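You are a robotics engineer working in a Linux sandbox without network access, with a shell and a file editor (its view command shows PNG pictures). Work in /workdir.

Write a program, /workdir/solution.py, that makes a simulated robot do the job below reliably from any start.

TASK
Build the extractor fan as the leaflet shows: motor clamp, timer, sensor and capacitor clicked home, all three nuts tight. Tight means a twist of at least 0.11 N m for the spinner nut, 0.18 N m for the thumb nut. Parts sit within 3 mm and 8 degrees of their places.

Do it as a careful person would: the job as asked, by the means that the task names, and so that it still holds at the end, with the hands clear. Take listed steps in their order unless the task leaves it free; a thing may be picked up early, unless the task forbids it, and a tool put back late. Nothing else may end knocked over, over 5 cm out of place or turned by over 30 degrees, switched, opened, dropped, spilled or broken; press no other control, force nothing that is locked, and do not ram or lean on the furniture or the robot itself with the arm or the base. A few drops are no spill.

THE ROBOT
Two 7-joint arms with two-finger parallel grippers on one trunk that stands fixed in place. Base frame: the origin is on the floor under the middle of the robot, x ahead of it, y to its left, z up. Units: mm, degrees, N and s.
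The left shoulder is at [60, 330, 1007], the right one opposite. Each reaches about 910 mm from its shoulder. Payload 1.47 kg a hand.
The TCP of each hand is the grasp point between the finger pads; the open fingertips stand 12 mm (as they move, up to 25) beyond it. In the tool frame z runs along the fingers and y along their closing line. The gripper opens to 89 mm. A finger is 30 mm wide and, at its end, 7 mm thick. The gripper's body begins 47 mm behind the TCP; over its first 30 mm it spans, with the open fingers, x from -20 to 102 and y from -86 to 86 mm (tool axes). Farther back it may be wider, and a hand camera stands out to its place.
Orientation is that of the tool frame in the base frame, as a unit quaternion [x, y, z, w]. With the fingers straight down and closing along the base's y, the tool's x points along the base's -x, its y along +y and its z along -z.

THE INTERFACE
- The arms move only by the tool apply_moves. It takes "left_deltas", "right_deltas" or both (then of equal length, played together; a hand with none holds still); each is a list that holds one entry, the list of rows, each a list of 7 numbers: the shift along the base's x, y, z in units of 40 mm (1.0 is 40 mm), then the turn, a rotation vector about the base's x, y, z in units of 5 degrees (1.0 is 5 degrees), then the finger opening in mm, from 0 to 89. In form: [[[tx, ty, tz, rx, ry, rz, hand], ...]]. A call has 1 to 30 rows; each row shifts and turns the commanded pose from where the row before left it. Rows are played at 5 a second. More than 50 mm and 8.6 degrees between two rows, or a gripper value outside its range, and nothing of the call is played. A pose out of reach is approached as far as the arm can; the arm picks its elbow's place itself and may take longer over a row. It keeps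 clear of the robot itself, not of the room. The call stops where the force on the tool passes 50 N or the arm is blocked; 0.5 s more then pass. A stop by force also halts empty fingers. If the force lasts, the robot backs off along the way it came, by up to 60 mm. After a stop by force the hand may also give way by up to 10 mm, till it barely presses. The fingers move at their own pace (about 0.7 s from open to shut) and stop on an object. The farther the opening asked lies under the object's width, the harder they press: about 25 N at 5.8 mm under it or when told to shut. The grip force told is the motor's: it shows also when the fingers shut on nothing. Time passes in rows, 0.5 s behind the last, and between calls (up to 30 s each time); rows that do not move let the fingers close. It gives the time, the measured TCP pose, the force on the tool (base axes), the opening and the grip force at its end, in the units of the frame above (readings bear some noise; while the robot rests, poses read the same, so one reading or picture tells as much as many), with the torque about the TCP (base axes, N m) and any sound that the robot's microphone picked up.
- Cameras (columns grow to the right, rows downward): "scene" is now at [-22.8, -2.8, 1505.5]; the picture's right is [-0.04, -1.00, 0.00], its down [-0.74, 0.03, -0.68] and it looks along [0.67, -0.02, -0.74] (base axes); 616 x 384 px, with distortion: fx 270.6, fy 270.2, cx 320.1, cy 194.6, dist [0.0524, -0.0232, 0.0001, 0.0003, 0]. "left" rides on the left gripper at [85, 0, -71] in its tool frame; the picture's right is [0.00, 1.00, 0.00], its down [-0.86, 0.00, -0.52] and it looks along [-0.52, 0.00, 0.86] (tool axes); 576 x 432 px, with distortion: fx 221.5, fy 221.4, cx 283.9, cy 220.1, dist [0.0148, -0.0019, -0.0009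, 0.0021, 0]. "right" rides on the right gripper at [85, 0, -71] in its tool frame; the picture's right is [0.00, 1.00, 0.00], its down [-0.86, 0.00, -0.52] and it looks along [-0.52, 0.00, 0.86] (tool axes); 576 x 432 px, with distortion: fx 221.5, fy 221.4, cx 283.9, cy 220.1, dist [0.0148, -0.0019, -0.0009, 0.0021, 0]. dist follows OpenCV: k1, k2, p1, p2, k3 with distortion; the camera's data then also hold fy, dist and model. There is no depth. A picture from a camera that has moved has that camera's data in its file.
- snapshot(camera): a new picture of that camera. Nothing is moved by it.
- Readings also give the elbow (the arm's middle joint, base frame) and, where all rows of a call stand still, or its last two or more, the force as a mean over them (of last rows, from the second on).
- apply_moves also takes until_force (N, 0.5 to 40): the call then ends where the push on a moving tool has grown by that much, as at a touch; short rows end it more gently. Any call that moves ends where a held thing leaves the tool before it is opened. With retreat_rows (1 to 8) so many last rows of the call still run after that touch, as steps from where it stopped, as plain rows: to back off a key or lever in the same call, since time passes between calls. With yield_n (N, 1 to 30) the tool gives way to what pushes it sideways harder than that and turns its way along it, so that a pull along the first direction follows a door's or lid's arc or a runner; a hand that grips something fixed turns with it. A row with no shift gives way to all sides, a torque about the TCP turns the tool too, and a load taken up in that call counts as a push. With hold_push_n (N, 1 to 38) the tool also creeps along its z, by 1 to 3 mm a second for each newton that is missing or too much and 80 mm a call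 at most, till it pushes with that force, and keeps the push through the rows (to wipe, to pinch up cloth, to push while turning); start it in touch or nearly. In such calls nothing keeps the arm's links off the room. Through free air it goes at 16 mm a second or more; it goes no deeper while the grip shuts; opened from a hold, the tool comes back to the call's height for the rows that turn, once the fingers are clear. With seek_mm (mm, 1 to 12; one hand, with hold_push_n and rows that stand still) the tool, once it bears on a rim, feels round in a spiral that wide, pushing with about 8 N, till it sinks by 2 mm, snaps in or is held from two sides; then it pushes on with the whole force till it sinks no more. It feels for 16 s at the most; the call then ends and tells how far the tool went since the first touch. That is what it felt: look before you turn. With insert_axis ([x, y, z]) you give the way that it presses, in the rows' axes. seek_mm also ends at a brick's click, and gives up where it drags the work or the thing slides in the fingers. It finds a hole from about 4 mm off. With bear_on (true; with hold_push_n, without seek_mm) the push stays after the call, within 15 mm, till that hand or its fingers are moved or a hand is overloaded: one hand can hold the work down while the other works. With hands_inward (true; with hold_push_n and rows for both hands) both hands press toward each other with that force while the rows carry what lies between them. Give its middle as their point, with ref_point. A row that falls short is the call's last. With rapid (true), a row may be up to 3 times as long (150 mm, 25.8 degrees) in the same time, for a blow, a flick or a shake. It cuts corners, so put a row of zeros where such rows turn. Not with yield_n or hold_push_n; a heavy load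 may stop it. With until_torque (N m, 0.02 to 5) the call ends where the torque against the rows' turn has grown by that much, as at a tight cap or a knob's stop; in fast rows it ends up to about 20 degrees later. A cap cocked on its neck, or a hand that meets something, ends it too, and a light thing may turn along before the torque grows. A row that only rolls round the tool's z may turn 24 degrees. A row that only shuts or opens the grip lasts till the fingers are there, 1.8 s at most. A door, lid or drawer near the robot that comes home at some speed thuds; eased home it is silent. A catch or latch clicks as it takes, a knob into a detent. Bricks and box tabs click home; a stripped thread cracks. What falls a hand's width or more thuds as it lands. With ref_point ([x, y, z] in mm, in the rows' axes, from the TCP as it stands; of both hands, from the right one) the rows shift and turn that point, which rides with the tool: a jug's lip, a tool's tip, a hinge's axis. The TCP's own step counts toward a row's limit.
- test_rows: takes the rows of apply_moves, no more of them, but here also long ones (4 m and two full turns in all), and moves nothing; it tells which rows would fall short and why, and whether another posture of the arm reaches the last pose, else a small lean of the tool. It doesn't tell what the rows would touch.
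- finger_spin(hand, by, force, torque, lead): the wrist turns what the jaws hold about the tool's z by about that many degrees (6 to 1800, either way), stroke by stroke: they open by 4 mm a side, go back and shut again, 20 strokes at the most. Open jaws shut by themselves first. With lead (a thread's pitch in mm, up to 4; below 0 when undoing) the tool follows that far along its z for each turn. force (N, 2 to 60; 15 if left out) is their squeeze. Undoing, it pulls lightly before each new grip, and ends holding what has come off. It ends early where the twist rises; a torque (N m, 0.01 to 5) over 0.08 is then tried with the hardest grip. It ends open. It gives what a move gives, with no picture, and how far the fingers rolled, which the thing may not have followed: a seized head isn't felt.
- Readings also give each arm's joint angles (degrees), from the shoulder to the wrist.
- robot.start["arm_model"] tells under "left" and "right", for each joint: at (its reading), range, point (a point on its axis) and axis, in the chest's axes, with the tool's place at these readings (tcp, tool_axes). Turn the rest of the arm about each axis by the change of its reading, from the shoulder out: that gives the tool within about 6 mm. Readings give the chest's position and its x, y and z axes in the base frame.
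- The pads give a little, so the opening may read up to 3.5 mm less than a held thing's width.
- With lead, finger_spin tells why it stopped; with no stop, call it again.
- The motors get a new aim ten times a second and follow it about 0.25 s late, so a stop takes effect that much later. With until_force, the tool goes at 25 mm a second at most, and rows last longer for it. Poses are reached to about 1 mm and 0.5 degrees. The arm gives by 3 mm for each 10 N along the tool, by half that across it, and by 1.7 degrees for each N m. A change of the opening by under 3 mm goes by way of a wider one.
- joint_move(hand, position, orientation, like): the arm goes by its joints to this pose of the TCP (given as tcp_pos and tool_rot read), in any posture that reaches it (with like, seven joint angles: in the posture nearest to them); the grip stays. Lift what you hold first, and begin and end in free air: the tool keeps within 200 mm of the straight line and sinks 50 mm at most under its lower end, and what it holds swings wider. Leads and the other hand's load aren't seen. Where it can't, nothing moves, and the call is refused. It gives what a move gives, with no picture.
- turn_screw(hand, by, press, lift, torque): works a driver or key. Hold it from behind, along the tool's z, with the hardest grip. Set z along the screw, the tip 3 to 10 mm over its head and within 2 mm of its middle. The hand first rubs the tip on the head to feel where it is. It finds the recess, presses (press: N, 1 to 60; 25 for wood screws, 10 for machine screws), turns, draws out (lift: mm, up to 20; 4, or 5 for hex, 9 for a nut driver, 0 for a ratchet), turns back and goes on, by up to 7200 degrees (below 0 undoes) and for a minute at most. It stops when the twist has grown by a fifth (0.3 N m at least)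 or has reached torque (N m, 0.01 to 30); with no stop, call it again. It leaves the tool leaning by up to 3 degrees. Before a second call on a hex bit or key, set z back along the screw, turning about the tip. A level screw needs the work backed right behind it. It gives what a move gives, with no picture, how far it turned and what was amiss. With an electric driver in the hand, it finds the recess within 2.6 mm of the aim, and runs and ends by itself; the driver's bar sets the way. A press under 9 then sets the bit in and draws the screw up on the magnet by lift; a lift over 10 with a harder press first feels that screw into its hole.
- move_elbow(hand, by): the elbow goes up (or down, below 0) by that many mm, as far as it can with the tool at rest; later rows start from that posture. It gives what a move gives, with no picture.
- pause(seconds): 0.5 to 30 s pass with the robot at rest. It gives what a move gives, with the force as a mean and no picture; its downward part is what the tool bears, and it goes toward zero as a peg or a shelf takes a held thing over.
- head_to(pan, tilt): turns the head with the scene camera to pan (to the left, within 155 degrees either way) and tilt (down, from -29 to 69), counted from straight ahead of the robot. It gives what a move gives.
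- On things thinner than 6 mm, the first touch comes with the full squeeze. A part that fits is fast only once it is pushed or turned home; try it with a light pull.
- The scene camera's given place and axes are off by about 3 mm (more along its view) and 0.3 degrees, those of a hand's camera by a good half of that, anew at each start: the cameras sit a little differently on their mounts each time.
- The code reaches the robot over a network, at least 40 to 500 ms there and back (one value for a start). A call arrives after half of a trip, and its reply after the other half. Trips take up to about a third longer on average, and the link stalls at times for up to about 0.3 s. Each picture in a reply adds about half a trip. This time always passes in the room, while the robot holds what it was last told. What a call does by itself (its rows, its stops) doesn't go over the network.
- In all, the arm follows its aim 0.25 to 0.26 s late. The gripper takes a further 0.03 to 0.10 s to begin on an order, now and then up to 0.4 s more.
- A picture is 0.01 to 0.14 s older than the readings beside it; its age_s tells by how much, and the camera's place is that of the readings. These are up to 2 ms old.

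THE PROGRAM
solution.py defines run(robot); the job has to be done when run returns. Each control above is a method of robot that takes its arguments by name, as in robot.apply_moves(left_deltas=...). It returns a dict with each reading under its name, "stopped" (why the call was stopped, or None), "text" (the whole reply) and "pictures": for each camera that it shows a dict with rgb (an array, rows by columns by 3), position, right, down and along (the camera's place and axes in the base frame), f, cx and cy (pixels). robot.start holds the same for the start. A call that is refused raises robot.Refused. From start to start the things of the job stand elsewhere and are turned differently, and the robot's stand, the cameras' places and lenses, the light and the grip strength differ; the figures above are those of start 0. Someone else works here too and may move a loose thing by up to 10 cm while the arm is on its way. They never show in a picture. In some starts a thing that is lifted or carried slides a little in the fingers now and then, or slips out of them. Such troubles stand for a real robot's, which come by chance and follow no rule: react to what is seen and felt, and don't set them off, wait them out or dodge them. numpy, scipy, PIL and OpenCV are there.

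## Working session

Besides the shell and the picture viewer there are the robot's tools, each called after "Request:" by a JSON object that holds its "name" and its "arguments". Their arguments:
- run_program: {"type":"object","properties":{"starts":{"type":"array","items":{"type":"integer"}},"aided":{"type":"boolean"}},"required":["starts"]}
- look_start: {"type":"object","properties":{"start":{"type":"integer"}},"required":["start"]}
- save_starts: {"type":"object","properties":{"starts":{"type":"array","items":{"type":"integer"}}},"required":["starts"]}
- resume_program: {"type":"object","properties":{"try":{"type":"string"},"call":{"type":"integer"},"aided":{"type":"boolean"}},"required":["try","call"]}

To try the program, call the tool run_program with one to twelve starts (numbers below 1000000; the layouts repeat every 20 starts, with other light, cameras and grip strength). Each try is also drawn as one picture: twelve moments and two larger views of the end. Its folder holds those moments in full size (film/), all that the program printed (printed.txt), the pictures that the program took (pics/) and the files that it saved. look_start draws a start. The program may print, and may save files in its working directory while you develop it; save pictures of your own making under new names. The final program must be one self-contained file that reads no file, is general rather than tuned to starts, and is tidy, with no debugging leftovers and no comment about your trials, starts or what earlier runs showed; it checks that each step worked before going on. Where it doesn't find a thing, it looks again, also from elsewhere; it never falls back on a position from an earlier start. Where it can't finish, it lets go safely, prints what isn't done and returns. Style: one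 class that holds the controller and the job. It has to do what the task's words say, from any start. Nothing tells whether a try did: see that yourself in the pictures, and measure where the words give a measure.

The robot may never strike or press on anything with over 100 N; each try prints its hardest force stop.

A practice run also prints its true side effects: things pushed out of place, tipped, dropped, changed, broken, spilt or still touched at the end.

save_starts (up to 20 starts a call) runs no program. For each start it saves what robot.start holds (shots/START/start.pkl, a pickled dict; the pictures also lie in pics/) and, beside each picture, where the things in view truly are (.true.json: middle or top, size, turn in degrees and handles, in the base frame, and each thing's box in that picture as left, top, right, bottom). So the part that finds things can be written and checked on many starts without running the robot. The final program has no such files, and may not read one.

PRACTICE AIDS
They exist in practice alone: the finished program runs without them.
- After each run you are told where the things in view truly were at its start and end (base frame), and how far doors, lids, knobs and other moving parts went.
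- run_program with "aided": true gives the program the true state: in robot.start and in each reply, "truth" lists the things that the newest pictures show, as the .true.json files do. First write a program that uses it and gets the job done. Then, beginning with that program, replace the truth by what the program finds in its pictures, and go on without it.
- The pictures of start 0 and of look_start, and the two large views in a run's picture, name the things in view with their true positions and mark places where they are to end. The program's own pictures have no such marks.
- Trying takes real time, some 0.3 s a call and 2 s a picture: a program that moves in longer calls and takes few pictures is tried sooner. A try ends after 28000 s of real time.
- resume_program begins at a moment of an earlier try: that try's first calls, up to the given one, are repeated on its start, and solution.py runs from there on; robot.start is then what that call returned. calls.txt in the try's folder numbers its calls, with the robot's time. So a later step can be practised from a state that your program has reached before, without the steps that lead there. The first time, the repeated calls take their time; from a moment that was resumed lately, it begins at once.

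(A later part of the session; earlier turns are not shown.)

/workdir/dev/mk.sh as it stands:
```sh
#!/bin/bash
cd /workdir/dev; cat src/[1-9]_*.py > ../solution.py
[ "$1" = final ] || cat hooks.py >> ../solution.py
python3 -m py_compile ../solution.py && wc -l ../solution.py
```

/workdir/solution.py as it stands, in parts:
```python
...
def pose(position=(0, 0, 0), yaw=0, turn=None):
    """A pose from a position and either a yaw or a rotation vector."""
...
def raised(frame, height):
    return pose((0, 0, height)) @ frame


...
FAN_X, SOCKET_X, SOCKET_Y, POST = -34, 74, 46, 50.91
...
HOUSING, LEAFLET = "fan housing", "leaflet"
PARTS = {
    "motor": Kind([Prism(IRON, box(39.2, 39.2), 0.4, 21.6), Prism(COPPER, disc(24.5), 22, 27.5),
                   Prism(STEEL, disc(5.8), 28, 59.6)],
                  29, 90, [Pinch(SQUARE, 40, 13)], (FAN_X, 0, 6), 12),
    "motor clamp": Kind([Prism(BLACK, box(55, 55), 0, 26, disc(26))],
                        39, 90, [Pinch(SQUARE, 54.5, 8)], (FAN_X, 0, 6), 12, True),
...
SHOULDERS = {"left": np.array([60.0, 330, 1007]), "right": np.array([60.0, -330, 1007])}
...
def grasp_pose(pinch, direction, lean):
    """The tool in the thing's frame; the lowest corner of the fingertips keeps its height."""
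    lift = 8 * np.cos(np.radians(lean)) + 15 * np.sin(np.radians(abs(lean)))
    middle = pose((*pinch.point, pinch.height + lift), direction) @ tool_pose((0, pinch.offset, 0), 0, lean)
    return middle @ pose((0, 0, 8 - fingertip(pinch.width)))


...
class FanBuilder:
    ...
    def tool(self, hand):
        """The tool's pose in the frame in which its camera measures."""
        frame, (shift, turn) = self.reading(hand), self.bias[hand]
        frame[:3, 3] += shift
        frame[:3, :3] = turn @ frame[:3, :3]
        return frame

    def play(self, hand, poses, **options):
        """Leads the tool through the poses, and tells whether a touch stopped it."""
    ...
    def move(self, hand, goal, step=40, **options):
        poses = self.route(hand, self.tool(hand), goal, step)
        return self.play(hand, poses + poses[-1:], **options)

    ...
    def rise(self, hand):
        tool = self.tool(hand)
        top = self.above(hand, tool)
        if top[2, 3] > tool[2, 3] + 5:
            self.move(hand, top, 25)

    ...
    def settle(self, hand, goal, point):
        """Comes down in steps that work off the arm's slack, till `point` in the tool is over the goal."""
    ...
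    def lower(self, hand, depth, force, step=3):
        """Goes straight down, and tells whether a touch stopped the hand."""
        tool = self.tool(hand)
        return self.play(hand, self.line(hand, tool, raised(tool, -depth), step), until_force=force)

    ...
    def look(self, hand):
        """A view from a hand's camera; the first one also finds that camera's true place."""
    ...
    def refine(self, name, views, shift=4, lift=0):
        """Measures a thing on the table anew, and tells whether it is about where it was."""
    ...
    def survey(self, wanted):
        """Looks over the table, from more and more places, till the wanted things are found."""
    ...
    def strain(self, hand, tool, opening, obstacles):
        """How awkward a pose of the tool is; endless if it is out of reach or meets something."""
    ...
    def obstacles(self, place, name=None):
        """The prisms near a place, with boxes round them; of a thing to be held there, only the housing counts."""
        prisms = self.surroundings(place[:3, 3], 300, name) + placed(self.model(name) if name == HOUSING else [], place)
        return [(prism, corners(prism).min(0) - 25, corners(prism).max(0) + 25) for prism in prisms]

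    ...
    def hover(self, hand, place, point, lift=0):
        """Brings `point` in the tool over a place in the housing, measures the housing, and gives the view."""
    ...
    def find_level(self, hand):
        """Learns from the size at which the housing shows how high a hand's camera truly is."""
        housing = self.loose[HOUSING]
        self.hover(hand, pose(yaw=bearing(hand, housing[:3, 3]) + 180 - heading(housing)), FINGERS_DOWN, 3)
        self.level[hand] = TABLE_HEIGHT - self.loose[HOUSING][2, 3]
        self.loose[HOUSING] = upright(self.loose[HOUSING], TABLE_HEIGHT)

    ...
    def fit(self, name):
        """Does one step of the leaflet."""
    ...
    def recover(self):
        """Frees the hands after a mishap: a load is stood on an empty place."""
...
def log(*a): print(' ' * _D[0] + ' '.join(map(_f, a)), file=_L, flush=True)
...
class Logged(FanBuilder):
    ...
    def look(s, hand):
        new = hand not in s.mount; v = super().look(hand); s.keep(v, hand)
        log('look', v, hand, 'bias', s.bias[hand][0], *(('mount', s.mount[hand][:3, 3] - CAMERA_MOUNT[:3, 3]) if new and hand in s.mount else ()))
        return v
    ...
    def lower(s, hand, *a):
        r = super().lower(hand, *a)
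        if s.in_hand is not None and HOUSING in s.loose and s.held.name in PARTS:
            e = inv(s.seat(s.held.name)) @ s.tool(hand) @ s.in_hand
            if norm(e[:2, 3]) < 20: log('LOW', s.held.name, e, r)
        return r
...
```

```bash
cd /workdir/dev; cat > exp2.py <<'E'

def _over(s, name, hand=None):
    kind = PARTS[name]; pinch = kind.pinches[0]; seat = s.loose[HOUSING] @ s.fitted[name]
    opts = [(s.strain(h, raised(seat, 8) @ grasp_pose(pinch, d, 0), pinch.width + 8, s.obstacles(seat)), h, d) for h in SHOULDERS for d in pinch.directions if hand in (None, h)]
    _, hand, d = min(opts); grasp = grasp_pose(pinch, d, 0)
    if hand not in s.level: s.find_level(hand)
    s.hover(hand, s.fitted[name], inv(grasp))
    s.opening[hand] = round(pinch.width + 12)
    s.move(hand, raised(s.loose[HOUSING] @ s.fitted[name] @ grasp, 50 if name == 'motor clamp' else 22), 15)
    s.refine(HOUSING, [s.look(hand)], 2)
    goal = s.loose[HOUSING] @ s.fitted[name] @ grasp
    s.move(hand, raised(goal, 8), 5, until_force=5); s.settle(hand, raised(goal, 1), np.eye(4))
    return hand
def _heard(s): return str(s.readings.get('heard'))
def _set(s, hand, o, n=2):
    s.opening[hand] = o; s.play(hand, [s.tool(hand)] * n); s.opening[hand] = o
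    return 'pop' in _heard(s)
def _resnap(s, hand):
    _set(s, hand, 38); s.rise(hand)
    for _ in range(3):
        _over(s, 'motor clamp', hand); s.clicked = False; _set(s, hand, 53.5); _set(s, hand, 0)
        for f in (4, 8, 14):
            if not s.clicked: s.lower(hand, 10, f, 1.5)
        log('RESNAP', s.clicked); _set(s, hand, 66); s.rise(hand)
        if s.clicked: break
    _over(s, 'spinner nut', hand)
def _build(s):
    s.survey([LEAFLET, HOUSING]); screw = s.screw; s.screw = lambda n: None
    for name in ['motor', 'motor clamp', 'spinner nut']:
        for _ in range(3):
            try: s.recover(); s.fit(name); s.done.append(name); break
            except RuntimeError as e: print(name, e)
        else: return
    s.recover(); hand = _over(s, 'spinner nut')
    def result(label, popped):
        log('RESULT', label, popped)
        if popped: _resnap(s, hand)
        return popped
    def shift(v, turn=(0, 0, 0), n=3):
        t = s.tool(hand); s.play(hand, [t @ pose(np.multiply(v, k / n), turn=np.multiply(turn, k / n)) for k in list(range(1, n + 1)) + [n]]); return 'pop' in _heard(s)
    def spin(by, force):
        s.readings = s.robot.finger_spin(hand=hand, by=by, force=force, lead=float(np.sign(by)))
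        h = s.fitted['spinner nut'][2, 3] - s.readings['fingers rolled'] / 360; s.fitted['spinner nut'] = pose((FAN_X, 0, h))
        s.opening[hand] = 38
        return result('spin %d f%d rolled %d' % (by, force, s.readings['fingers rolled']), 'pop' in _heard(s))
    spin(900, 4); _over(s, 'spinner nut', hand)
    spin(700, 4); _over(s, 'spinner nut', hand)
    for label, o in (('soft', 24.5), ('hard', 0)):
        for off in (0, 0, 1, -1, 2, -2, 3, -3):
            _set(s, hand, 34)
            if off: shift((0, off, 0))
            if result('close %s off %d' % (label, off), _set(s, hand, o)): break
        _set(s, hand, 38); _over(s, 'spinner nut', hand)
    for label, o in (('soft', 24.5), ('hard', 0)):
        for kind, v, t in [('y', (0, 4, 0), (0, 0, 0)), ('x', (4, 0, 0), (0, 0, 0)), ('tiltx', (0, 0, 0), (2, 0, 0)), ('tilty', (0, 0, 0), (0, 2, 0)), ('lift', (0, 0, -4), (0, 0, 0))]:
            _set(s, hand, 34); p = _set(s, hand, 24.5) or _set(s, hand, o)
            if p: result('grip', p); continue
            p = shift(v, t) or shift(np.negative(v), np.negative(t))
            result('move %s %s' % (label, kind), p)
        _set(s, hand, 38); _over(s, 'spinner nut', hand)
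    _set(s, hand, 38); s.rise(hand)
Logged.build = _build
E
./mk.sh; cat exp2.py >> ../solution.py; sed -n '/>fit spinner/,$p' ../runs/013_start4/log.txt | grep -v "measure\|look" | cut -c1-190 | head -120
```

```text
1305 ../solution.py
>fit spinner nut
 >bring_housing_near
  >take Plan(fan housing right w14 g<16.9 50.9 73.0 y60.0 t0.0> -> <571.7 8.8 740.0 y150.0 t0.0>)
   .102 apply t284 l n16 p[330.5, 477.9, 1023.5] F[0.0, 0.1, -0.3] M0.03 o88.7 
   .103 apply t288 r n14 p[539.0, -29.1, 883.8] F[0.0, -0.3, -0.2] M0.0 o88.7 
   .105 apply t292 r n2 p[538.7, -27.3, 869.2] F[-0.3, 0.0, -0.2] M-0.01 o31.9 
   .106 apply t295 r n13 p[536.9, -28.3, 812.9] F[-0.1, 0.2, 0.6] M0.0 o31.9 
   .107 apply t297 r n2 p[536.7, -28.0, 813.1] F[-0.6, 1.1, 0.4] M0.06 o14.2 
  .109 apply t300 r n2 p[533.2, -28.7, 813.2] F[1.4, -0.7, 0.4] M-0.11 o14.2 
  .110 apply t301 r n2 p[532.8, -27.4, 814.2] F[-0.6, 0.3, -0.4] M0.03 o24.2 
   .111 apply t303 r n4 p[532.7, -27.0, 884.0] F[-0.3, -0.7, -0.2] M0.04 o24.2 
   .112 apply t305 r n2 p[532.6, -27.0, 883.5] F[-0.1, 0.5, 0.5] M0.0 o88.8 
 >plan_relay spinner nut
 <plan_relay Plan(spinner nut left w25.5 g<-6.9 0.0 31.8 y180.0 t24.0> -> <470.0 180.0 740.0 y-15.0 t0.0>)
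 >take Plan(spinner nut left w25.5 g<-6.9 0.0 31.8 y180.0 t24.0> -> <470.0 180.0 740.0 y-15.0 t0.0>)
  .114 apply t312 r n14 p[327.2, -478.7, 1018.6] F[0.8, 0.5, -0.4] M-0.01 o88.8 
  .115 apply t316 l n16 p[841.9, 252.5, 886.4] F[0.2, 0.7, -1.0] M-0.03 o88.7 
  .117 apply t319 l n5 p[841.6, 251.4, 795.3] F[0.2, 0.6, 0.2] M0.03 o44.4 
  .118 apply t321 l n6 p[842.1, 251.5, 770.2] F[1.0, -0.4, 0.1] M-0.03 o44.4 
  .119 apply t323 l n2 p[842.1, 251.5, 770.1] F[-0.9, -1.4, 0.7] M-0.02 o25.5 
 >set_down <470.0 180.0 740.0 y-15.0 t0.0>
 !set_down RuntimeError('the spinner nut slipped out of the fingers')
!fit RuntimeError('the spinner nut slipped out of the fingers')
>fit spinner nut
  .122 apply t331 l n16 p[327.0, 477.6, 1015.3] F[-0.1, 0.3, -0.1] M0.01 o0.2 
  .123 head_ t332 r n0 p[327.8, -478.3, 1018.3] F[0.3, -1.2, 0.3] M0.0 o88.8 
  .125 apply t338 l n16 p[591.4, 261.3, 1073.9] F[-0.4, -0.2, -0.2] M0.0 o88.9 
  .127 apply t344 l n16 p[331.0, 481.0, 1017.0] F[-0.5, -0.5, -0.7] M-0.04 o88.9 
  .128 apply t348 r n16 p[595.0, -330.5, 1069.2] F[0.5, -0.4, 0.2] M-0.01 o88.8 
  CHANGE spinner nut None <766.9 249.7 740.0 y-0.0 t0.0>
  TRUTH differs spinner nut [764.00 248.00 748.00] 66.00 180
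 >take Plan(spinner nut left w25.5 g<-2.3 0.0 29.7 y180.0 t8.0> -> <602.7 -8.4 796.0 y-30.6 t0.0>)
  .130 apply t356 r n16 p[331.1, -480.3, 1019.6] F[0.1, -0.1, 0.0] M0.0 o88.8 
  .131 apply t360 l n14 p[762.4, 248.5, 887.6] F[0.1, -0.2, 0.4] M0.02 o88.9 
  TRUTH differs spinner nut [764.00 248.00 748.00] 66.00 180
  .133 apply t363 l n5 p[759.3, 248.5, 794.9] F[0.3, -0.6, -0.1] M-0.01 o43.5 
  .134 apply t365 l n7 p[761.3, 249.1, 768.1] F[0.1, -0.8, 0.4] M0.0 o43.5 
  .135 apply t367 l n2 p[761.3, 248.9, 768.3] F[0.9, -0.3, -0.5] M0.01 o25.5 
 >insert Plan(spinner nut left w25.5 g<-2.3 0.0 29.7 y180.0 t8.0> -> <602.7 -8.4 796.0 y-30.6 t0.0>)
   .137 apply t370 l n6 p[763.9, 249.2, 886.0] F[-0.1, -0.2, 0.7] M0.01 o25.5 
   .138 apply t373 l n9 p[595.1, -6.2, 888.5] F[-0.7, 0.5, -0.1] M-0.01 o25.5 
   hold 0.00 <598.5 -6.1 860.6 y-30.4 t0.2> [[[597.00 -7.00 869.00] 36.00 179 [860.00 877.00]]]
  .140 apply t377 l n2 p[601.6, -9.0, 888.1] F[0.0, -0.6, 0.7] M0.03 o25.5 
  .141 apply t380 l n10 p[604.1, -11.8, 843.7] F[-0.2, 0.5, 0.0] M-0.02 o25.5 
   hold 0.00 <607.4 -12.0 815.5 y-30.4 t0.1> [[[606.00 -13.00 823.00] 36.00 179 [815.00 832.00]]]
   .143 apply t383 l n2 p[602.1, -8.8, 841.0] F[0.8, -0.7, 0.0] M-0.02 o25.5 
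  settled [-0.08, -0.05, -4.26] [0.07, -0.1, -0.15]
  .144 apply t385 l n7 p[600.5, -8.3, 834.4] F[-0.6, -0.5, 0.6] M0.0 o25.5 {'stopped': "TOUCH 6"}
  LOW spinner nut <1.6 0.3 10.2 y-179.9 t0.1> True
  .145 apply t387 l n3 p[600.8, -7.9, 842.3] F[-0.1, 0.2, 0.5] M-0.02 o25.5 
   hold 0.00 <604.0 -7.9 813.9 y-30.4 t0.1> [[[603.00 -9.00 822.00] 36.00 179 [814.00 830.00]]]
   .147 apply t390 l n2 p[603.0, -9.4, 840.5] F[0.1, 1.0, 0.5] M-0.01 o25.5 
   .148 apply t392 l n2 p[601.0, -8.3, 839.8] F[0.5, -0.3, -1.0] M-0.04 o25.5 
   .149 apply t393 l n2 p[602.1, -9.3, 836.6] F[-0.6, -0.7, -0.2] M-0.01 o25.5 
  settled [-0.14, 0.31, 0.35] [0.02, -0.19, 0.31]
  .150 apply t395 l n5 p[601.5, -10.0, 834.3] F[1.6, -0.1, 0.4] M-0.02 o25.5 {'stopped': "TOUCH 4"}
  LOW spinner nut <-0.1 1.1 9.9 y179.7 t0.2> True
  .151 apply t396 l n3 p[602.8, -9.1, 844.0] F[-0.4, 0.0, -0.1] M0.01 o25.5 
   hold 0.00 <606.0 -9.3 815.5 y-30.9 t0.1> [[[605.00 -10.00 824.00] 36.00 179 [815.00 832.00]]]
   .153 apply t400 l n2 p[600.5, -8.2, 840.5] F[-0.3, 0.9, -1.0] M0.01 o25.5 
  settled [0.17, 0.12, -3.47] [0.14, 0.47, -0.15]
  .154 apply t402 l n7 p[600.6, -8.8, 834.2] F[-1.0, 0.1, 1.1] M0.01 o25.5 {'stopped': "TOUCH 7"}
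  LOW spinner nut <0.9 0.7 9.7 y-180.0 t0.5> True
  .155 apply t404 l n3 p[600.7, -8.9, 843.7] F[-0.2, 0.3, 0.0] M-0.01 o25.5 
   hold 0.00 <604.0 -9.4 815.4 y-30.4 t0.4> [[[603.00 -10.00 823.00] 37.00 179 [815.00 832.00]]]
   .157 apply t407 l n2 p[603.4, -9.0, 840.8] F[0.3, 0.8, 0.0] M-0.01 o25.5 
  settled [-0.35, -0.41, -4.0] [-0.05, -0.04, -0.26]
  .158 apply t409 l n7 p[602.0, -10.4, 834.2] F[-0.1, 0.4, 0.5] M0.02 o25.5 {'stopped': "TOUCH 5"}
  LOW spinner nut <-0.8 1.4 9.9 y-179.7 t0.1> True
  .159 apply t411 l n3 p[602.2, -10.2, 844.3] F[0.4, -0.1, 0.2] M-0.03 o25.5 
   hold 0.00 <605.4 -10.3 815.7 y-30.4 t0.1> [[[604.00 -11.00 824.00] 37.00 179 [815.00 832.00]]]
   .161 apply t414 l n2 p[601.1, -9.1, 840.6] F[0.4, -0.3, -0.4] M0.0 o25.5 
   .162 apply t416 l n2 p[602.3, -10.2, 838.3] F[-0.6, -0.1, -0.2] M-0.02 o25.5 
   .163 apply t417 l n2 p[601.4, -9.2, 838.8] F[-0.2, -0.7, 0.7] M-0.06 o25.5 
  settled [0.06, -0.54, -1.67] [-0.0, -0.19, 0.28]
  .164 apply t419 l n6 p[601.6, -8.1, 834.2] F[-0.2, 0.9, 0.2] M-0.05 o25.5 {'stopped': "TOUCH 4"}
  LOW spinner nut <0.7 -0.3 9.6 y179.7 t0.2> True
  .165 apply t420 l n3 p[602.2, -8.0, 843.1] F[0.0, -0.6, 0.3] M-0.01 o25.5 
   hold 0.00 <605.4 -8.5 814.6 y-30.9 t0.1> [[[604.00 -9.00 823.00] 36.00 179 [814.00 831.00]]]
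   .167 apply t424 l n2 p[602.5, -8.5, 840.9] F[0.3, 0.5, -0.5] M-0.01 o25.5 
   .168 apply t425 l n2 p[602.1, -7.2, 839.7] F[0.6, 0.0, 0.7] M-0.02 o25.5 
   .169 apply t427 l n2 p[602.1, -8.3, 837.7] F[0.3, 0.2, 0.0] M0.03 o25.5 
   .170 apply t428 l n2 p[603.2, -7.1, 837.8] F[0.0, -0.2, -0.7] M0.0 o25.5 
  settled [-0.58, -0.72, -0.77] [-0.37, 0.01, -0.06]
  .171 apply t430 l n6 p[602.7, -7.5, 834.2] F[0.1, 0.2, 0.9] M-0.01 o25.5 {'stopped': "TOUCH 5"}
  LOW spinner nut <0.0 -1.5 9.7 y-179.9 t0.2> True
  .172 apply t432 l n3 p[601.3, -8.3, 842.8] F[-0.4, 0.0, -0.6] M-0.01 o25.5 
   hold 0.00 <604.7 -8.4 814.2 y-30.3 t0.4> [[[603.00 -9.00 822.00] 37.00 179 [814.00 831.00]]]
   .174 apply t435 l n2 p[600.5, -7.8, 841.6] F[-0.1, 0.0, -0.2] M-0.02 o25.5 
   .175 apply t437 l n2 p[599.7, -6.5, 839.6] F[0.3, -0.2, 0.6] M0.02 o25.5 
   .176 apply t438 l n2 p[600.7, -7.7, 838.4] F[0.1, -0.2, 0.7] M0.01 o25.5 
   .177 apply t440 l n2 p[598.6, -7.6, 837.7] F[0.3, 0.4, 0.0] M0.01 o25.5 
  settled [1.16, -0.07, -0.64] [0.06, -0.02, 0.2]
  .178 apply t441 l n6 p[599.3, -9.0, 834.3] F[0.2, 0.6, 1.3] M0.0 o25.5 {'stopped': "TOUCH 5"}
  LOW spinner nut <2.1 1.4 9.7 y179.8 t0.1> True
  .179 apply t443 l n3 p[598.4, -7.6, 842.4] F[0.3, 0.4, -0.5] M0.02 o25.5 
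   hold 0.00 <601.8 -7.9 814.0 y-30.8 t0.2> [[[601.00 -9.00 822.00] 36.00 179 [814.00 830.00]]]
   .181 apply t446 l n2 p[603.6, -10.6, 840.3] F[-0.4, 0.5, 0.3] M0.0 o25.5 
   .182 apply t448 l n2 p[604.2, -9.0, 839.9] F[0.1, 0.4, -0.6] M-0.03 o25.5 
   .183 apply t449 l n2 p[603.5, -10.8, 837.9] F[-0.5, -0.2, 0.2] M-0.05 o25.5 
   .184 apply t451 l n2 p[604.5, -9.6, 836.9] F[-0.4, 0.1, 0.4] M-0.03 o25.5 
  settled [-0.73, -0.26, -0.02] [0.17, 0.07, -0.17]
  .185 apply t452 l n5 p[604.7, -9.9, 834.3] F[0.8, 0.2, 0.5] M-0.01 o25.5 {'stopped': "TOUCH 3"}
  LOW spinner nut <-3.2 -0.4 9.9 y-179.8 t0.2> True
  .186 apply t454 l n3 p[606.1, -10.9, 842.7] F[-0.7, -0.3, 0.0] M0.03 o25.5 
 !insert RuntimeError('the spinner nut does not go into its seat')
!fit RuntimeError('the spinner nut does not go into its seat')
 .187 apply t456 l n3 p[604.5, -10.6, 889.2] F[-0.8, -0.3, -0.4] M0.0 o25.5 
 >set_down <470.0 180.0 740.0 y-30.3 t0.0>
  .188 apply t459 l n7 p[467.2, 180.5, 887.7] F[0.0, -0.7, 0.3] M-0.01 o25.5 
   hold 0.00 <470.5 179.9 859.7 y-30.3 t0.3> [[[469.00 179.00 868.00] 37.00 179 [860.00 876.00]]]
  .190 apply t462 l n5 p[463.2, 181.7, 791.6] F[0.6, 0.2, 0.9] M-0.01 o25.5 
  .191 apply t465 l n11 p[467.1, 180.6, 768.4] F[0.9, 0.7, 1.1] M-0.01 o25.5 {'stopped': "TOUCH 11"}
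  .192 apply t467 l n2 p[467.2, 181.1, 768.4] F[0.5, -0.3, -0.3] M-0.02 o35.7 
  .193 apply t469 l n6 p[464.7, 181.3, 884.7] F[-0.3, -0.1, -0.2] M0.0 o35.7 
>fit spinner nut
 >take Plan(spinner nut left w25.5 g<0.0 0.0 27.9 y-165.0 t0.0> -> <605.1 -8.9 796.0 y-45.5 t0.0>)
  .194 apply t471 l n4 p[468.8, 179.3, 884.3] F[0.4, 1.3, -0.3] M0.0 o88.2 
  TRUTH differs spinner nut [469.00 180.00 748.00] 37.00 180
  .196 apply t475 l n5 p[468.1, 180.2, 789.9] F[0.6, 0.5, 0.7] M0.03 o43.9 
```

Request:
{"name": "run_program", "arguments": {"starts": [0,1,3,6,8,9], "aided": true}}

```text
start 0: the program ran to its end; ended at 408 s after 183 calls; force stops 0; side effects: extractor spinner is still touched; picture: runs/014_start0/film.png
truly, at the start (base frame, mm): fan housing middle [685.0, -146.0, 787.0], turned -92.0 degrees; fan motor middle [564.0, 22.0, 770.0], turned 174.0 degrees; impeller middle [749.0, 49.0, 751.0], turned 121.0 degrees; duct ring middle [731.0, 285.0, 775.0], turned -156.0 degrees; fan grille middle [811.0, -381.0, 751.0], turned 92.0 degrees; motor clamp middle [602.0, 184.0, 753.0], turned 175.0 degrees; timer module middle [644.0, -434.0, 758.0], turned 10.0 degrees; humidity sensor middle [539.0, -197.0, 758.0], turned 43.0 degrees; capacitor middle [779.0, -529.0, 760.0], turned 155.0 degrees; spinner nut middle [730.0, 139.0, 748.0], turned 78.0 degrees; thumb nut middle [594.0, -308.0, 748.0], turned -153.0 degrees; thumb nut middle [694.0, -335.0, 748.0], turned 65.0 degrees
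truly, at the end (base frame, mm): fan housing middle [685.0, -148.0, 787.0], turned -92.0 degrees; fan motor middle [686.0, -113.0, 776.0], turned 178.0 degrees; impeller middle [749.0, 49.0, 751.0], turned 121.0 degrees; duct ring middle [731.0, 285.0, 775.0], turned -156.0 degrees; fan grille middle [811.0, -381.0, 751.0], turned 92.0 degrees; motor clamp middle [686.0, -114.0, 759.0], turned 88.0 degrees; timer module middle [644.0, -434.0, 758.0], turned 10.0 degrees; humidity sensor middle [539.0, -197.0, 758.0], turned 43.0 degrees; spinner nut middle [686.0, -113.0, 806.0], turned -93.0 degrees; thumb nut middle [594.0, -308.0, 748.0], turned -153.0 degrees; thumb nut middle [694.0, -335.0, 748.0], turned 65.0 degrees; fan leaflet middle [1013.0, -185.0, 873.0], turned -88.0 degrees
                 ~~~~~~^^^^^^^^^^^^^^^^^^^^^^^^^^^^^^^^^^^^^^^^^^^^^^^^^^^^^^^^^^^^^^^^^^^^^^^^^^^^^^^^^^^^^^^^^^^^^^^^^^^^^^^^^^^^^
  File "solution.py", line 645, in play
    raise RuntimeError(f"the {hand} arm was stopped: {self.readings['stopped']}")
RuntimeError: the right arm was stopped: stopped in row 4 (right hand): the held thing left the tool; the commanded pose is now the measured one

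start 1: the program ran to its end; ended at 500 s after 334 calls; force stops 0; side effects: none; picture: runs/014_start1/film.png
truly, at the start (base frame, mm): fan housing middle [652.0, -156.0, 787.0], turned -4.0 degrees; fan motor middle [486.0, -101.0, 770.0], turned -99.0 degrees; impeller middle [501.0, 12.0, 751.0], turned 79.0 degrees; duct ring middle [551.0, 192.0, 775.0], turned 145.0 degrees; fan grille middle [689.0, -429.0, 751.0], turned -37.0 degrees; motor clamp middle [631.0, 57.0, 753.0], turned 130.0 degrees; timer module middle [442.0, -488.0, 758.0], turned 95.0 degrees; humidity sensor middle [560.0, -639.0, 758.0], turned 61.0 degrees; capacitor middle [460.0, -356.0, 760.0], turned 175.0 degrees; spinner nut middle [442.0, 114.0, 748.0], turned 8.0 degrees; thumb nut middle [521.0, -344.0, 748.0], turned -130.0 degrees; thumb nut middle [496.0, -610.0, 748.0], turned -84.0 degrees
truly, at the end (base frame, mm): fan housing middle [653.0, -156.0, 787.0], turned -3.0 degrees; fan motor middle [620.0, -154.0, 776.0], turned -93.0 degrees; impeller middle [501.0, 12.0, 751.0], turned 79.0 degrees; duct ring middle [551.0, 192.0, 775.0], turned 145.0 degrees; fan grille middle [689.0, -429.0, 751.0], turned -37.0 degrees; motor clamp middle [619.0, -154.0, 759.0], turned 87.0 degrees; timer module middle [442.0, -488.0, 758.0], turned 95.0 degrees; capacitor middle [460.0, -356.0, 760.0], turned 175.0 degrees; spinner nut middle [620.0, -154.0, 808.0], turned 87.0 degrees; thumb nut middle [521.0, -344.0, 748.0], turned -130.0 degrees; thumb nut middle [496.0, -610.0, 748.0], turned -84.0 degrees; fan leaflet middle [937.0, -156.0, 873.0], turned -78.0 degrees

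start 3: the program ran to its end; ended at 465 s after 242 calls; force stops 0; side effects: none; picture: runs/014_start3/film.png
truly, at the start (base frame, mm): fan housing middle [631.0, -143.0, 787.0], turned 85.0 degrees; fan motor middle [499.0, 25.0, 770.0], turned 20.0 degrees; impeller middle [741.0, 112.0, 751.0], turned 131.0 degrees; duct ring middle [696.0, 337.0, 775.0], turned -66.0 degrees; fan grille middle [607.0, -404.0, 751.0], turned 106.0 degrees; motor clamp middle [574.0, 346.0, 753.0], turned -100.0 degrees; timer module middle [846.0, -385.0, 758.0], turned 38.0 degrees; humidity sensor middle [522.0, -529.0, 758.0], turned -136.0 degrees; capacitor middle [814.0, -498.0, 760.0], turned -127.0 degrees; spinner nut middle [591.0, 19.0, 748.0], turned -107.0 degrees; thumb nut middle [516.0, -234.0, 748.0], turned 83.0 degrees; thumb nut middle [730.0, -310.0, 748.0], turned 12.0 degrees
truly, at the end (base frame, mm): fan housing middle [632.0, -144.0, 787.0], turned 85.0 degrees; fan motor middle [629.0, -177.0, 776.0], turned -5.0 degrees; impeller middle [741.0, 112.0, 751.0], turned 131.0 degrees; duct ring middle [696.0, 337.0, 775.0], turned -66.0 degrees; fan grille middle [607.0, -404.0, 751.0], turned 106.0 degrees; motor clamp middle [629.0, -178.0, 759.0], turned -95.0 degrees; timer module middle [846.0, -385.0, 758.0], turned 38.0 degrees; humidity sensor middle [522.0, -529.0, 758.0], turned -136.0 degrees; capacitor middle [814.0, -498.0, 760.0], turned -127.0 degrees; spinner nut middle [629.0, -177.0, 806.0], turned -5.0 degrees; thumb nut middle [516.0, -234.0, 748.0], turned 83.0 degrees; thumb nut middle [730.0, -310.0, 748.0], turned 12.0 degrees; fan leaflet middle [949.0, -96.0, 873.0], turned -86.0 degrees

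start 6: the program ran to its end; ended at 475 s after 249 calls; force stops 0; side effects: none; picture: runs/014_start6/film.png
truly, at the start (base frame, mm): fan housing middle [647.0, -129.0, 787.0], turned -2.0 degrees; fan motor middle [702.0, 250.0, 770.0], turned 32.0 degrees; impeller middle [694.0, 90.0, 751.0], turned 43.0 degrees; duct ring middle [524.0, 71.0, 775.0], turned 99.0 degrees; fan grille middle [693.0, -317.0, 751.0], turned -19.0 degrees; motor clamp middle [489.0, 202.0, 753.0], turned -124.0 degrees; timer module middle [518.0, -276.0, 758.0], turned -49.0 degrees; humidity sensor middle [444.0, -549.0, 758.0], turned -175.0 degrees; capacitor middle [519.0, -374.0, 760.0], turned 153.0 degrees; spinner nut middle [466.0, -172.0, 748.0], turned 113.0 degrees; thumb nut middle [515.0, -504.0, 748.0], turned 2.0 degrees; thumb nut middle [601.0, -464.0, 748.0], turned 87.0 degrees
truly, at the end (base frame, mm): fan housing middle [639.0, -127.0, 787.0], turned -3.0 degrees; fan motor middle [605.0, -126.0, 776.0], turned -2.0 degrees; impeller middle [694.0, 90.0, 751.0], turned 43.0 degrees; duct ring middle [524.0, 71.0, 775.0], turned 99.0 degrees; fan grille middle [693.0, -317.0, 751.0], turned -19.0 degrees; motor clamp middle [605.0, -125.0, 759.0], turned 178.0 degrees; timer module middle [518.0, -276.0, 758.0], turned -49.0 degrees; humidity sensor middle [444.0, -549.0, 758.0], turned -175.0 degrees; capacitor middle [519.0, -374.0, 760.0], turned 153.0 degrees; spinner nut middle [605.0, -126.0, 806.0], turned -54.0 degrees; thumb nut middle [515.0, -504.0, 748.0], turned 2.0 degrees; thumb nut middle [601.0, -464.0, 748.0], turned 87.0 degrees; fan leaflet middle [944.0, -170.0, 873.0], turned -86.0 degrees
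motor clamp the fingers met something over the motor clamp
motor clamp the motor clamp is not where it was

start 8: the program ran to its end; ended at 522 s after 301 calls; force stops 0; side effects: none; picture: runs/014_start8/film.png
truly, at the start (base frame, mm): fan housing middle [603.0, 10.0, 787.0], turned 35.0 degrees; fan motor middle [575.0, 244.0, 770.0], turned 160.0 degrees; impeller middle [666.0, 222.0, 751.0], turned 2.0 degrees; duct ring middle [731.0, 407.0, 775.0], turned 2.0 degrees; fan grille middle [762.0, -257.0, 751.0], turned -21.0 degrees; motor clamp middle [542.0, 369.0, 753.0], turned 99.0 degrees; timer module middle [822.0, -80.0, 758.0], turned 132.0 degrees; humidity sensor middle [808.0, -393.0, 758.0], turned 38.0 degrees; capacitor middle [568.0, -228.0, 760.0], turned -69.0 degrees; spinner nut middle [501.0, 190.0, 748.0], turned -82.0 degrees; thumb nut middle [589.0, -433.0, 748.0], turned 170.0 degrees; thumb nut middle [507.0, -201.0, 748.0], turned 179.0 degrees
truly, at the end (base frame, mm): fan housing middle [601.0, 12.0, 787.0], turned 35.0 degrees; fan motor middle [574.0, -7.0, 776.0], turned 125.0 degrees; impeller middle [666.0, 222.0, 751.0], turned 2.0 degrees; duct ring middle [731.0, 407.0, 775.0], turned 2.0 degrees; fan grille middle [762.0, -257.0, 751.0], turned -21.0 degrees; motor clamp middle [574.0, -7.0, 759.0], turned 35.0 degrees; timer module middle [822.0, -80.0, 758.0], turned 132.0 degrees; humidity sensor middle [808.0, -393.0, 758.0], turned 38.0 degrees; capacitor middle [568.0, -228.0, 760.0], turned -69.0 degrees; spinner nut middle [574.0, -7.0, 806.0], turned 95.0 degrees; thumb nut middle [589.0, -433.0, 748.0], turned 170.0 degrees; thumb nut middle [507.0, -201.0, 748.0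], turned 179.0 degrees; fan leaflet middle [993.0, -54.0, 873.0], turned -100.0 degrees
spinner nut the fingers met something over the spinner nut

start 9: the program ran to its end; ended at 560 s after 275 calls; force stops 0; side effects: none; picture: runs/014_start9/film.png
truly, at the start (base frame, mm): fan housing middle [640.0, -187.0, 787.0], turned 9.0 degrees; fan motor middle [678.0, 61.0, 770.0], turned 167.0 degrees; impeller middle [524.0, 33.0, 751.0], turned -6.0 degrees; duct ring middle [683.0, 186.0, 775.0], turned 26.0 degrees; fan grille middle [744.0, -458.0, 751.0], turned 52.0 degrees; motor clamp middle [600.0, 339.0, 753.0], turned -139.0 degrees; timer module middle [679.0, -24.0, 758.0], turned -85.0 degrees; humidity sensor middle [611.0, -366.0, 758.0], turned -20.0 degrees; capacitor middle [551.0, -451.0, 760.0], turned -119.0 degrees; spinner nut middle [631.0, -58.0, 748.0], turned 56.0 degrees; thumb nut middle [553.0, -331.0, 748.0], turned -127.0 degrees; thumb nut middle [527.0, -389.0, 748.0], turned 163.0 degrees
truly, at the end (base frame, mm): fan housing middle [640.0, -188.0, 787.0], turned 10.0 degrees; fan motor middle [607.0, -193.0, 776.0], turned 100.0 degrees; impeller middle [524.0, 33.0, 751.0], turned -6.0 degrees; duct ring middle [683.0, 186.0, 775.0], turned 26.0 degrees; fan grille middle [744.0, -458.0, 751.0], turned 52.0 degrees; motor clamp middle [607.0, -194.0, 760.0], turned 100.0 degrees; timer module middle [679.0, -24.0, 758.0], turned -85.0 degrees; humidity sensor middle [611.0, -366.0, 758.0], turned -20.0 degrees; capacitor middle [551.0, -451.0, 760.0], turned -119.0 degrees; spinner nut middle [607.0, -193.0, 806.0], turned 154.0 degrees; thumb nut middle [553.0, -331.0, 748.0], turned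 -127.0 degrees; thumb nut middle [527.0, -389.0, 748.0], turned 163.0 degrees; fan leaflet middle [928.0, -103.0, 873.0], turned -90.0 degrees
```

```bash
cd /workdir/runs; for r in 0 1 3 6 8 9; do echo == $r; grep  "RESULT\|RESNAP" 014_start$r/log.txt | sed 's/RESULT //; s/False/-/; s/True/POP/; s/RESNAP POP/(resnapped)/' | tr '\n' ';'; echo; done; grep -h "finge" 014_*/log.txt | cut -c1-200
```

```text
== 0
spin 900 f4 rolled 900 -;spin 700 f4 rolled 700 -;close soft off 0 -;close soft off 0 -;close soft off 1 -;close soft off -1 -;close soft off 2 -;close soft off -2 -;close soft off 3 -;close soft off -3 -;close hard off 0 -;close hard off 0 -;close hard off 1 -;close hard off -1 -;close hard off 2 POP;(resnapped);move soft y -;
== 1
spin 900 f4 rolled 311 POP;(resnapped);spin 700 f4 rolled 259 POP;(resnapped);close soft off 0 -;close soft off 0 -;close soft off 1 -;close soft off -1 -;close soft off 2 POP;(resnapped);close hard off 0 -;close hard off 0 -;close hard off 1 -;close hard off -1 -;close hard off 2 -;close hard off -2 -;close hard off 3 POP;(resnapped);move soft y -;move soft x -;move soft tiltx -;move soft tilty -;move soft lift -;move hard y POP;(resnapped);move hard x POP;(resnapped);move hard tiltx -;move hard tilty -;move hard lift -;
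== 3
spin 900 f4 rolled 619 POP;(resnapped);spin 700 f4 rolled 700 -;close soft off 0 -;close soft off 0 -;close soft off 1 -;close soft off -1 -;close soft off 2 -;close soft off -2 -;close soft off 3 -;close soft off -3 -;close hard off 0 -;close hard off 0 -;close hard off 1 -;close hard off -1 -;close hard off 2 -;close hard off -2 -;close hard off 3 -;close hard off -3 -;move soft y -;move soft x -;move soft tiltx -;move soft tilty -;move soft lift -;move hard y -;move hard x -;move hard tiltx -;move hard tilty -;move hard lift -;
== 6
spin 900 f4 rolled 900 -;spin 700 f4 rolled 700 -;close soft off 0 -;close soft off 0 -;close soft off 1 -;close soft off -1 -;close soft off 2 -;close soft off -2 -;close soft off 3 -;close soft off -3 -;close hard off 0 -;close hard off 0 -;close hard off 1 -;close hard off -1 -;close hard off 2 -;close hard off -2 -;close hard off 3 -;close hard off -3 -;move soft y -;move soft x -;move soft tiltx -;move soft tilty -;move soft lift -;move hard y -;move hard x -;move hard tiltx -;move hard tilty -;move hard lift -;
== 8
spin 900 f4 rolled 900 -;spin 700 f4 rolled 700 -;close soft off 0 -;close soft off 0 -;close soft off 1 -;close soft off -1 -;close soft off 2 POP;(resnapped);close hard off 0 -;close hard off 0 -;close hard off 1 -;close hard off -1 -;close hard off 2 -;close hard off -2 -;close hard off 3 -;close hard off -3 -;move soft y -;move soft x -;move soft tiltx -;move soft tilty -;move soft lift -;move hard y -;move hard x POP;(resnapped);move hard tiltx POP;(resnapped);move hard tilty -;move hard lift -;
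== 9
spin 900 f4 rolled 900 -;spin 700 f4 rolled 388 POP;(resnapped);close soft off 0 -;close soft off 0 -;close soft off 1 -;close soft off -1 -;close soft off 2 -;close soft off -2 -;close soft off 3 -;close soft off -3 -;close hard off 0 -;close hard off 0 -;close hard off 1 -;close hard off -1 -;close hard off 2 -;close hard off -2 -;close hard off 3 -;close hard off -3 -;move soft y -;move soft x -;move soft tiltx -;move soft tilty -;move soft lift -;move hard y POP;(resnapped);move hard x -;move hard tiltx -;move hard tilty -;move hard lift -;
.81 finge t227 r n0 p[685.9, -111.5, 830.1] F[0.3, 0.2, -0.1] M-0.01 o38.2 {'fingers rolled': 900.0, 'strokes': 7}
.89 finge t277 r n0 p[685.4, -111.7, 829.3] F[0.9, 0.8, 0.1] M0.01 o38.5 {'fingers rolled': 700.0, 'strokes': 5}
.84 finge t175 r n0 p[618.4, -153.3, 833.1] F[-1.0, 1.5, -0.5] M0.04 o25.2 {'stopped': 'it has come off its thread and is still held', 'heard': 'pop', 'fingers rolled': 311.0, 'strokes': 3}
.110 finge t224 r n0 p[617.6, -153.5, 832.2] F[-0.5, 0.5, -0.1] M-0.03 o25.4 {'stopped': 'it has come off its thread and is still held', 'heard': 'pop', 'fingers rolled': 259.0, 'strokes': 3}
.79 finge t205 r n0 p[627.6, -177.1, 830.6] F[-0.9, 0.2, 0.4] M0.03 o25.4 {'stopped': 'it has come off its thread and is still held', 'heard': 'pop', 'fingers rolled': 619.0, 'strokes': 5}
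.105 finge t280 r n0 p[627.6, -176.6, 830.6] F[-0.5, 0.4, -0.6] M0.0 o39.1 {'fingers rolled': 700.0, 'strokes': 5}
 !take RuntimeError('the fingers met something over the motor clamp')
!fit RuntimeError('the fingers met something over the motor clamp')
.101 finge t241 r n0 p[605.5, -127.4, 830.1] F[0.1, -1.0, -1.5] M-0.02 o38.5 {'fingers rolled': 900.0, 'strokes': 6}
.112 finge t296 r n0 p[604.6, -127.8, 827.4] F[0.8, -0.6, -0.5] M0.0 o38.4 {'fingers rolled': 700.0, 'strokes': 5}
 !take RuntimeError('the fingers met something over the spinner nut')
!fit RuntimeError('the fingers met something over the spinner nut')
.99 finge t232 r n0 p[572.8, -6.4, 832.7] F[0.0, 0.3, -0.9] M0.01 o38.9 {'fingers rolled': 900.0, 'strokes': 6}
.108 finge t285 r n0 p[572.4, -6.0, 828.5] F[-1.1, 0.0, 0.3] M0.03 o38.8 {'fingers rolled': 700.0, 'strokes': 5}
.86 finge t243 r n0 p[606.3, -192.4, 829.2] F[0.1, 0.0, -0.6] M0.04 o39.4 {'fingers rolled': 900.0, 'strokes': 6}
.97 finge t288 r n0 p[607.3, -192.4, 825.4] F[0.5, -0.6, 1.1] M-0.02 o26.0 {'stopped': 'it has come off its thread and is still held', 'heard': 'pop', 'fingers rolled': 388.0, 'strokes': 4}
```

```bash
cd /workdir/runs; for r in 0 1 3 8 9; do echo == $r; grep -B2 "RESNAP" 014_start$r/log.txt | grep -v "^--\|RESNAP" | cut -c1-150 | head -8; done; echo; for r in 014_start0 014_start1 014_start3 014_start6 014_start9 012_start44; do grep -B4 -m1 "snap" $r/log.txt | cut -c1-170; echo; done;  for r in 1 8 9; do grep -B2 "RESULT move.*True" 014_start$r/log.txt | cut -c1-150; done
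```

```text
== 0
.154 apply t370 r n2 p[685.1, -112.3, 776.2] F[-0.6, -1.6, 1.2] M0.07 o54.9 {'heard': 'snap'}
.155 apply t371 r n2 p[685.1, -112.3, 776.3] F[-0.3, -1.7, 0.9] M0.04 o54.9 
== 1
.93 apply t190 r n2 p[619.0, -153.7, 779.9] F[1.2, -0.3, 0.2] M-0.03 o54.6 {'heard': 'snap'}
.94 apply t191 r n2 p[619.0, -153.7, 779.9] F[0.3, 0.1, 0.0] M-0.04 o54.6 
.119 apply t238 r n2 p[618.2, -153.5, 780.5] F[-0.5, -0.6, -0.2] M0.03 o55.9 {'heard': 'snap'}
.120 apply t239 r n2 p[618.2, -153.5, 780.6] F[0.1, -0.2, -0.3] M0.06 o55.9 
.159 apply t287 r n2 p[618.6, -153.6, 779.1] F[0.2, -0.5, -0.4] M-0.01 o55.5 
.160 apply t288 r n7 p[618.4, -154.0, 777.6] F[-0.4, -0.6, -0.2] M0.01 o55.5 {'stopped': "TOUCH 3", 'heard': 'snap'}
.205 apply t343 r n2 p[618.1, -154.3, 780.8] F[0.3, -0.8, -0.3] M0.06 o55.1 {'heard': 'snap'}
.206 apply t345 r n2 p[618.0, -154.3, 780.9] F[-1.3, -1.2, 1.6] M0.01 o55.1 
== 3
.88 apply t220 r n2 p[627.9, -176.7, 780.6] F[1.0, -0.3, -0.1] M-0.03 o54.9 {'heard': 'snap'}
.89 apply t222 r n2 p[627.9, -176.7, 780.7] F[-0.4, -0.2, -0.3] M-0.02 o54.9 
== 8
.141 apply t328 r n2 p[572.8, -6.4, 777.2] F[0.0, 0.0, -0.4] M0.02 o55.1 
.142 apply t330 r n7 p[573.0, -6.6, 776.0] F[0.3, -1.6, 0.2] M0.04 o55.1 {'stopped': "TOUCH 3", 'heard': 'snap'}
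.244 apply t452 r n2 p[573.4, -8.3, 776.5] F[0.0, 0.2, 0.6] M0.0 o54.8 
.245 apply t453 r n7 p[573.1, -8.3, 775.3] F[0.3, -0.6, -0.7] M-0.01 o54.8 {'stopped': "TOUCH 4", 'heard': 'snap'}
.270 apply t484 r n2 p[573.2, -8.1, 776.4] F[1.7, -2.5, 2.0] M0.05 o55.3 {'heard': 'snap'}
.271 apply t485 r n2 p[573.2, -8.2, 776.5] F[2.5, -0.8, 0.9] M0.04 o54.7 
== 9
.109 apply t307 r n2 p[607.7, -192.6, 776.3] F[0.4, 0.1, 0.0] M-0.01 o55.2 
.110 apply t308 r n7 p[607.5, -192.5, 776.4] F[-0.1, -0.5, -0.5] M0.02 o55.2 {'stopped': "TOUCH 3", 'heard': 'snap'}
.236 apply t500 r n2 p[607.1, -193.7, 778.8] F[0.4, 1.0, 1.0] M0.01 o55.4 {'heard': 'snap'}
.237 apply t501 r n2 p[607.1, -193.7, 778.8] F[-0.3, 0.2, 0.5] M0.03 o55.4 

  measure fan housing [0.17, -0.39, 0.0] [0.0, 0.0, 0.01] 0.77
   hold 0.00 <685.6 -113.9 768.5 y-91.4 t0.2> [[[686.00 -111.00 776.00] 179.00 0 [746.00 806.00]] [[687.00 -114.00 781.00] 89.00 0 [768.00 794.00]]]
   .43 apply t103 r n2 p[681.8, -112.1, 795.8] F[0.2, 0.9, 0.6] M0.02 o54.8 
  settled [0.08, 0.33, -4.16] [-0.34, -0.05, 0.22]
  .44 apply t106 r n11 p[681.5, -111.6, 777.2] F[-0.1, -1.2, -0.9] M-0.03 o54.8 {'stopped': "TOUCH 11", 'heard': 'snap'}

  .53 apply t114 r n9 p[618.9, -154.6, 783.7] F[-0.4, 0.1, 0.8] M0.0 o54.7 {'stopped': "TOUCH 4"}
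  LOW motor clamp <0.5 -1.1 9.1 y-90.1 t0.1> True
  .54 apply t116 r n11 p[619.0, -154.2, 783.3] F[-0.3, -0.2, -0.3] M-0.01 o54.7 {'stopped': "TOUCH 7"}
  LOW motor clamp <0.3 -0.7 8.7 y-90.1 t0.4> True
  .55 apply t119 r n13 p[617.9, -153.4, 774.5] F[-13.0, -0.9, 17.6] M-0.06 o54.7 {'heard': 'snap'}

  measure fan housing [-0.15, 0.49, 0.0] [0.0, 0.0, 0.0] 0.79
   hold 0.00 <629.7 -174.6 767.7 y-4.8 t0.2> [[[629.00 -176.00 776.00] -5.00 0 [746.00 806.00]] [[630.00 -176.00 780.00] -95.00 0 [768.00 793.00]]]
   .47 apply t116 l n2 p[624.8, -175.8, 797.0] F[0.1, 0.9, 0.2] M-0.04 o55.3 
  settled [0.16, -0.08, -4.79] [0.36, 0.07, -0.15]
  .48 apply t119 l n12 p[624.3, -176.3, 777.9] F[-0.6, -0.1, 0.1] M-0.05 o55.3 {'stopped': "TOUCH 12", 'heard': 'snap'}

  measure fan housing [0.35, -0.29, 0.0] [0.0, 0.0, 0.01] 0.74
   hold 0.00 <605.9 -128.2 769.1 y-92.3 t0.4> [[[607.00 -128.00 776.00] -2.00 0 [746.00 806.00]] [[607.00 -127.00 782.00] 178.00 0 [769.00 795.00]]]
   .68 apply t147 r n2 p[604.0, -127.1, 794.7] F[1.0, 1.4, -0.5] M0.0 o54.8 
  settled [0.43, 0.22, -3.9] [0.13, -0.13, -0.19]
  .69 apply t149 r n11 p[603.7, -127.1, 775.8] F[-1.2, 0.4, -0.9] M0.01 o54.8 {'stopped': "TOUCH 11", 'heard': 'snap'}

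  .51 apply t131 l n11 p[607.2, -190.1, 790.2] F[-1.4, -0.9, 0.8] M0.02 o55.2 {'stopped': "TOUCH 6"}
  LOW motor clamp <0.4 -0.5 9.2 y-179.7 t0.3> True
  .52 apply t133 l n9 p[606.9, -189.9, 789.2] F[-0.7, 0.5, -0.9] M-0.01 o55.2 {'stopped': "TOUCH 5"}
  LOW motor clamp <0.1 -0.2 8.2 y-179.8 t0.4> True
  .53 apply t136 l n10 p[606.5, -189.8, 781.3] F[-6.7, 5.6, 8.2] M0.01 o55.2 {'heard': 'snap'}

   .107 apply t228 l n2 p[613.5, -8.6, 793.2] F[0.3, 0.1, -0.2] M-0.03 o54.8 
  settled [-0.12, 0.37, -3.46] [0.13, -0.11, -0.2]
  .108 apply t231 l n11 p[612.2, -8.5, 775.6] F[-0.9, 0.8, 1.4] M0.0 o54.8 {'stopped': "TOUCH 11"}
  LOW motor clamp <0.9 0.8 0.4 y-179.8 t0.2> True
  .109 apply t233 l n4 p[612.3, -7.9, 774.7] F[0.0, 0.8, -0.2] M-0.03 o54.8 {'stopped': "TOUCH 4", 'heard': 'snap'}

.259 apply t407 r n2 p[617.7, -154.2, 831.8] F[-0.6, -0.3, 0.4] M-0.01 o25.1 
.260 apply t409 r n4 p[617.9, -156.5, 832.1] F[-1.3, 2.3, 0.0] M-0.02 o25.1 {'heard': 'pop'}
RESULT move hard y True
--
.285 apply t439 r n2 p[618.0, -155.7, 828.9] F[0.2, 0.0, -0.1] M0.0 o25.1 
.286 apply t441 r n4 p[620.6, -154.8, 829.0] F[-4.0, -2.0, 3.9] M-0.04 o25.1 {'heard': 'pop'}
RESULT move hard x True
.230 apply t435 r n2 p[574.2, -7.1, 830.0] F[0.8, -0.6, 0.4] M0.02 o25.9 
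.231 apply t437 r n4 p[577.0, -5.6, 831.0] F[-1.0, -2.0, 1.8] M0.0 o25.9 {'heard': 'pop'}
RESULT move hard x True
--
.257 apply t467 r n4 p[574.1, -9.1, 829.0] F[-0.7, -2.4, 0.4] M-0.01 o26.3 
.258 apply t469 r n4 p[573.5, -7.1, 829.5] F[-1.3, -1.2, 0.5] M-0.05 o26.3 {'heard': 'pop'}
RESULT move hard tiltx True
.225 apply t482 r n2 p[607.2, -193.5, 830.1] F[0.0, 1.4, 0.2] M0.01 o25.9 
.226 apply t484 r n4 p[607.4, -195.0, 830.2] F[-1.5, 2.6, 1.5] M0.03 o25.9 {'heard': 'pop'}
RESULT move hard y True
```

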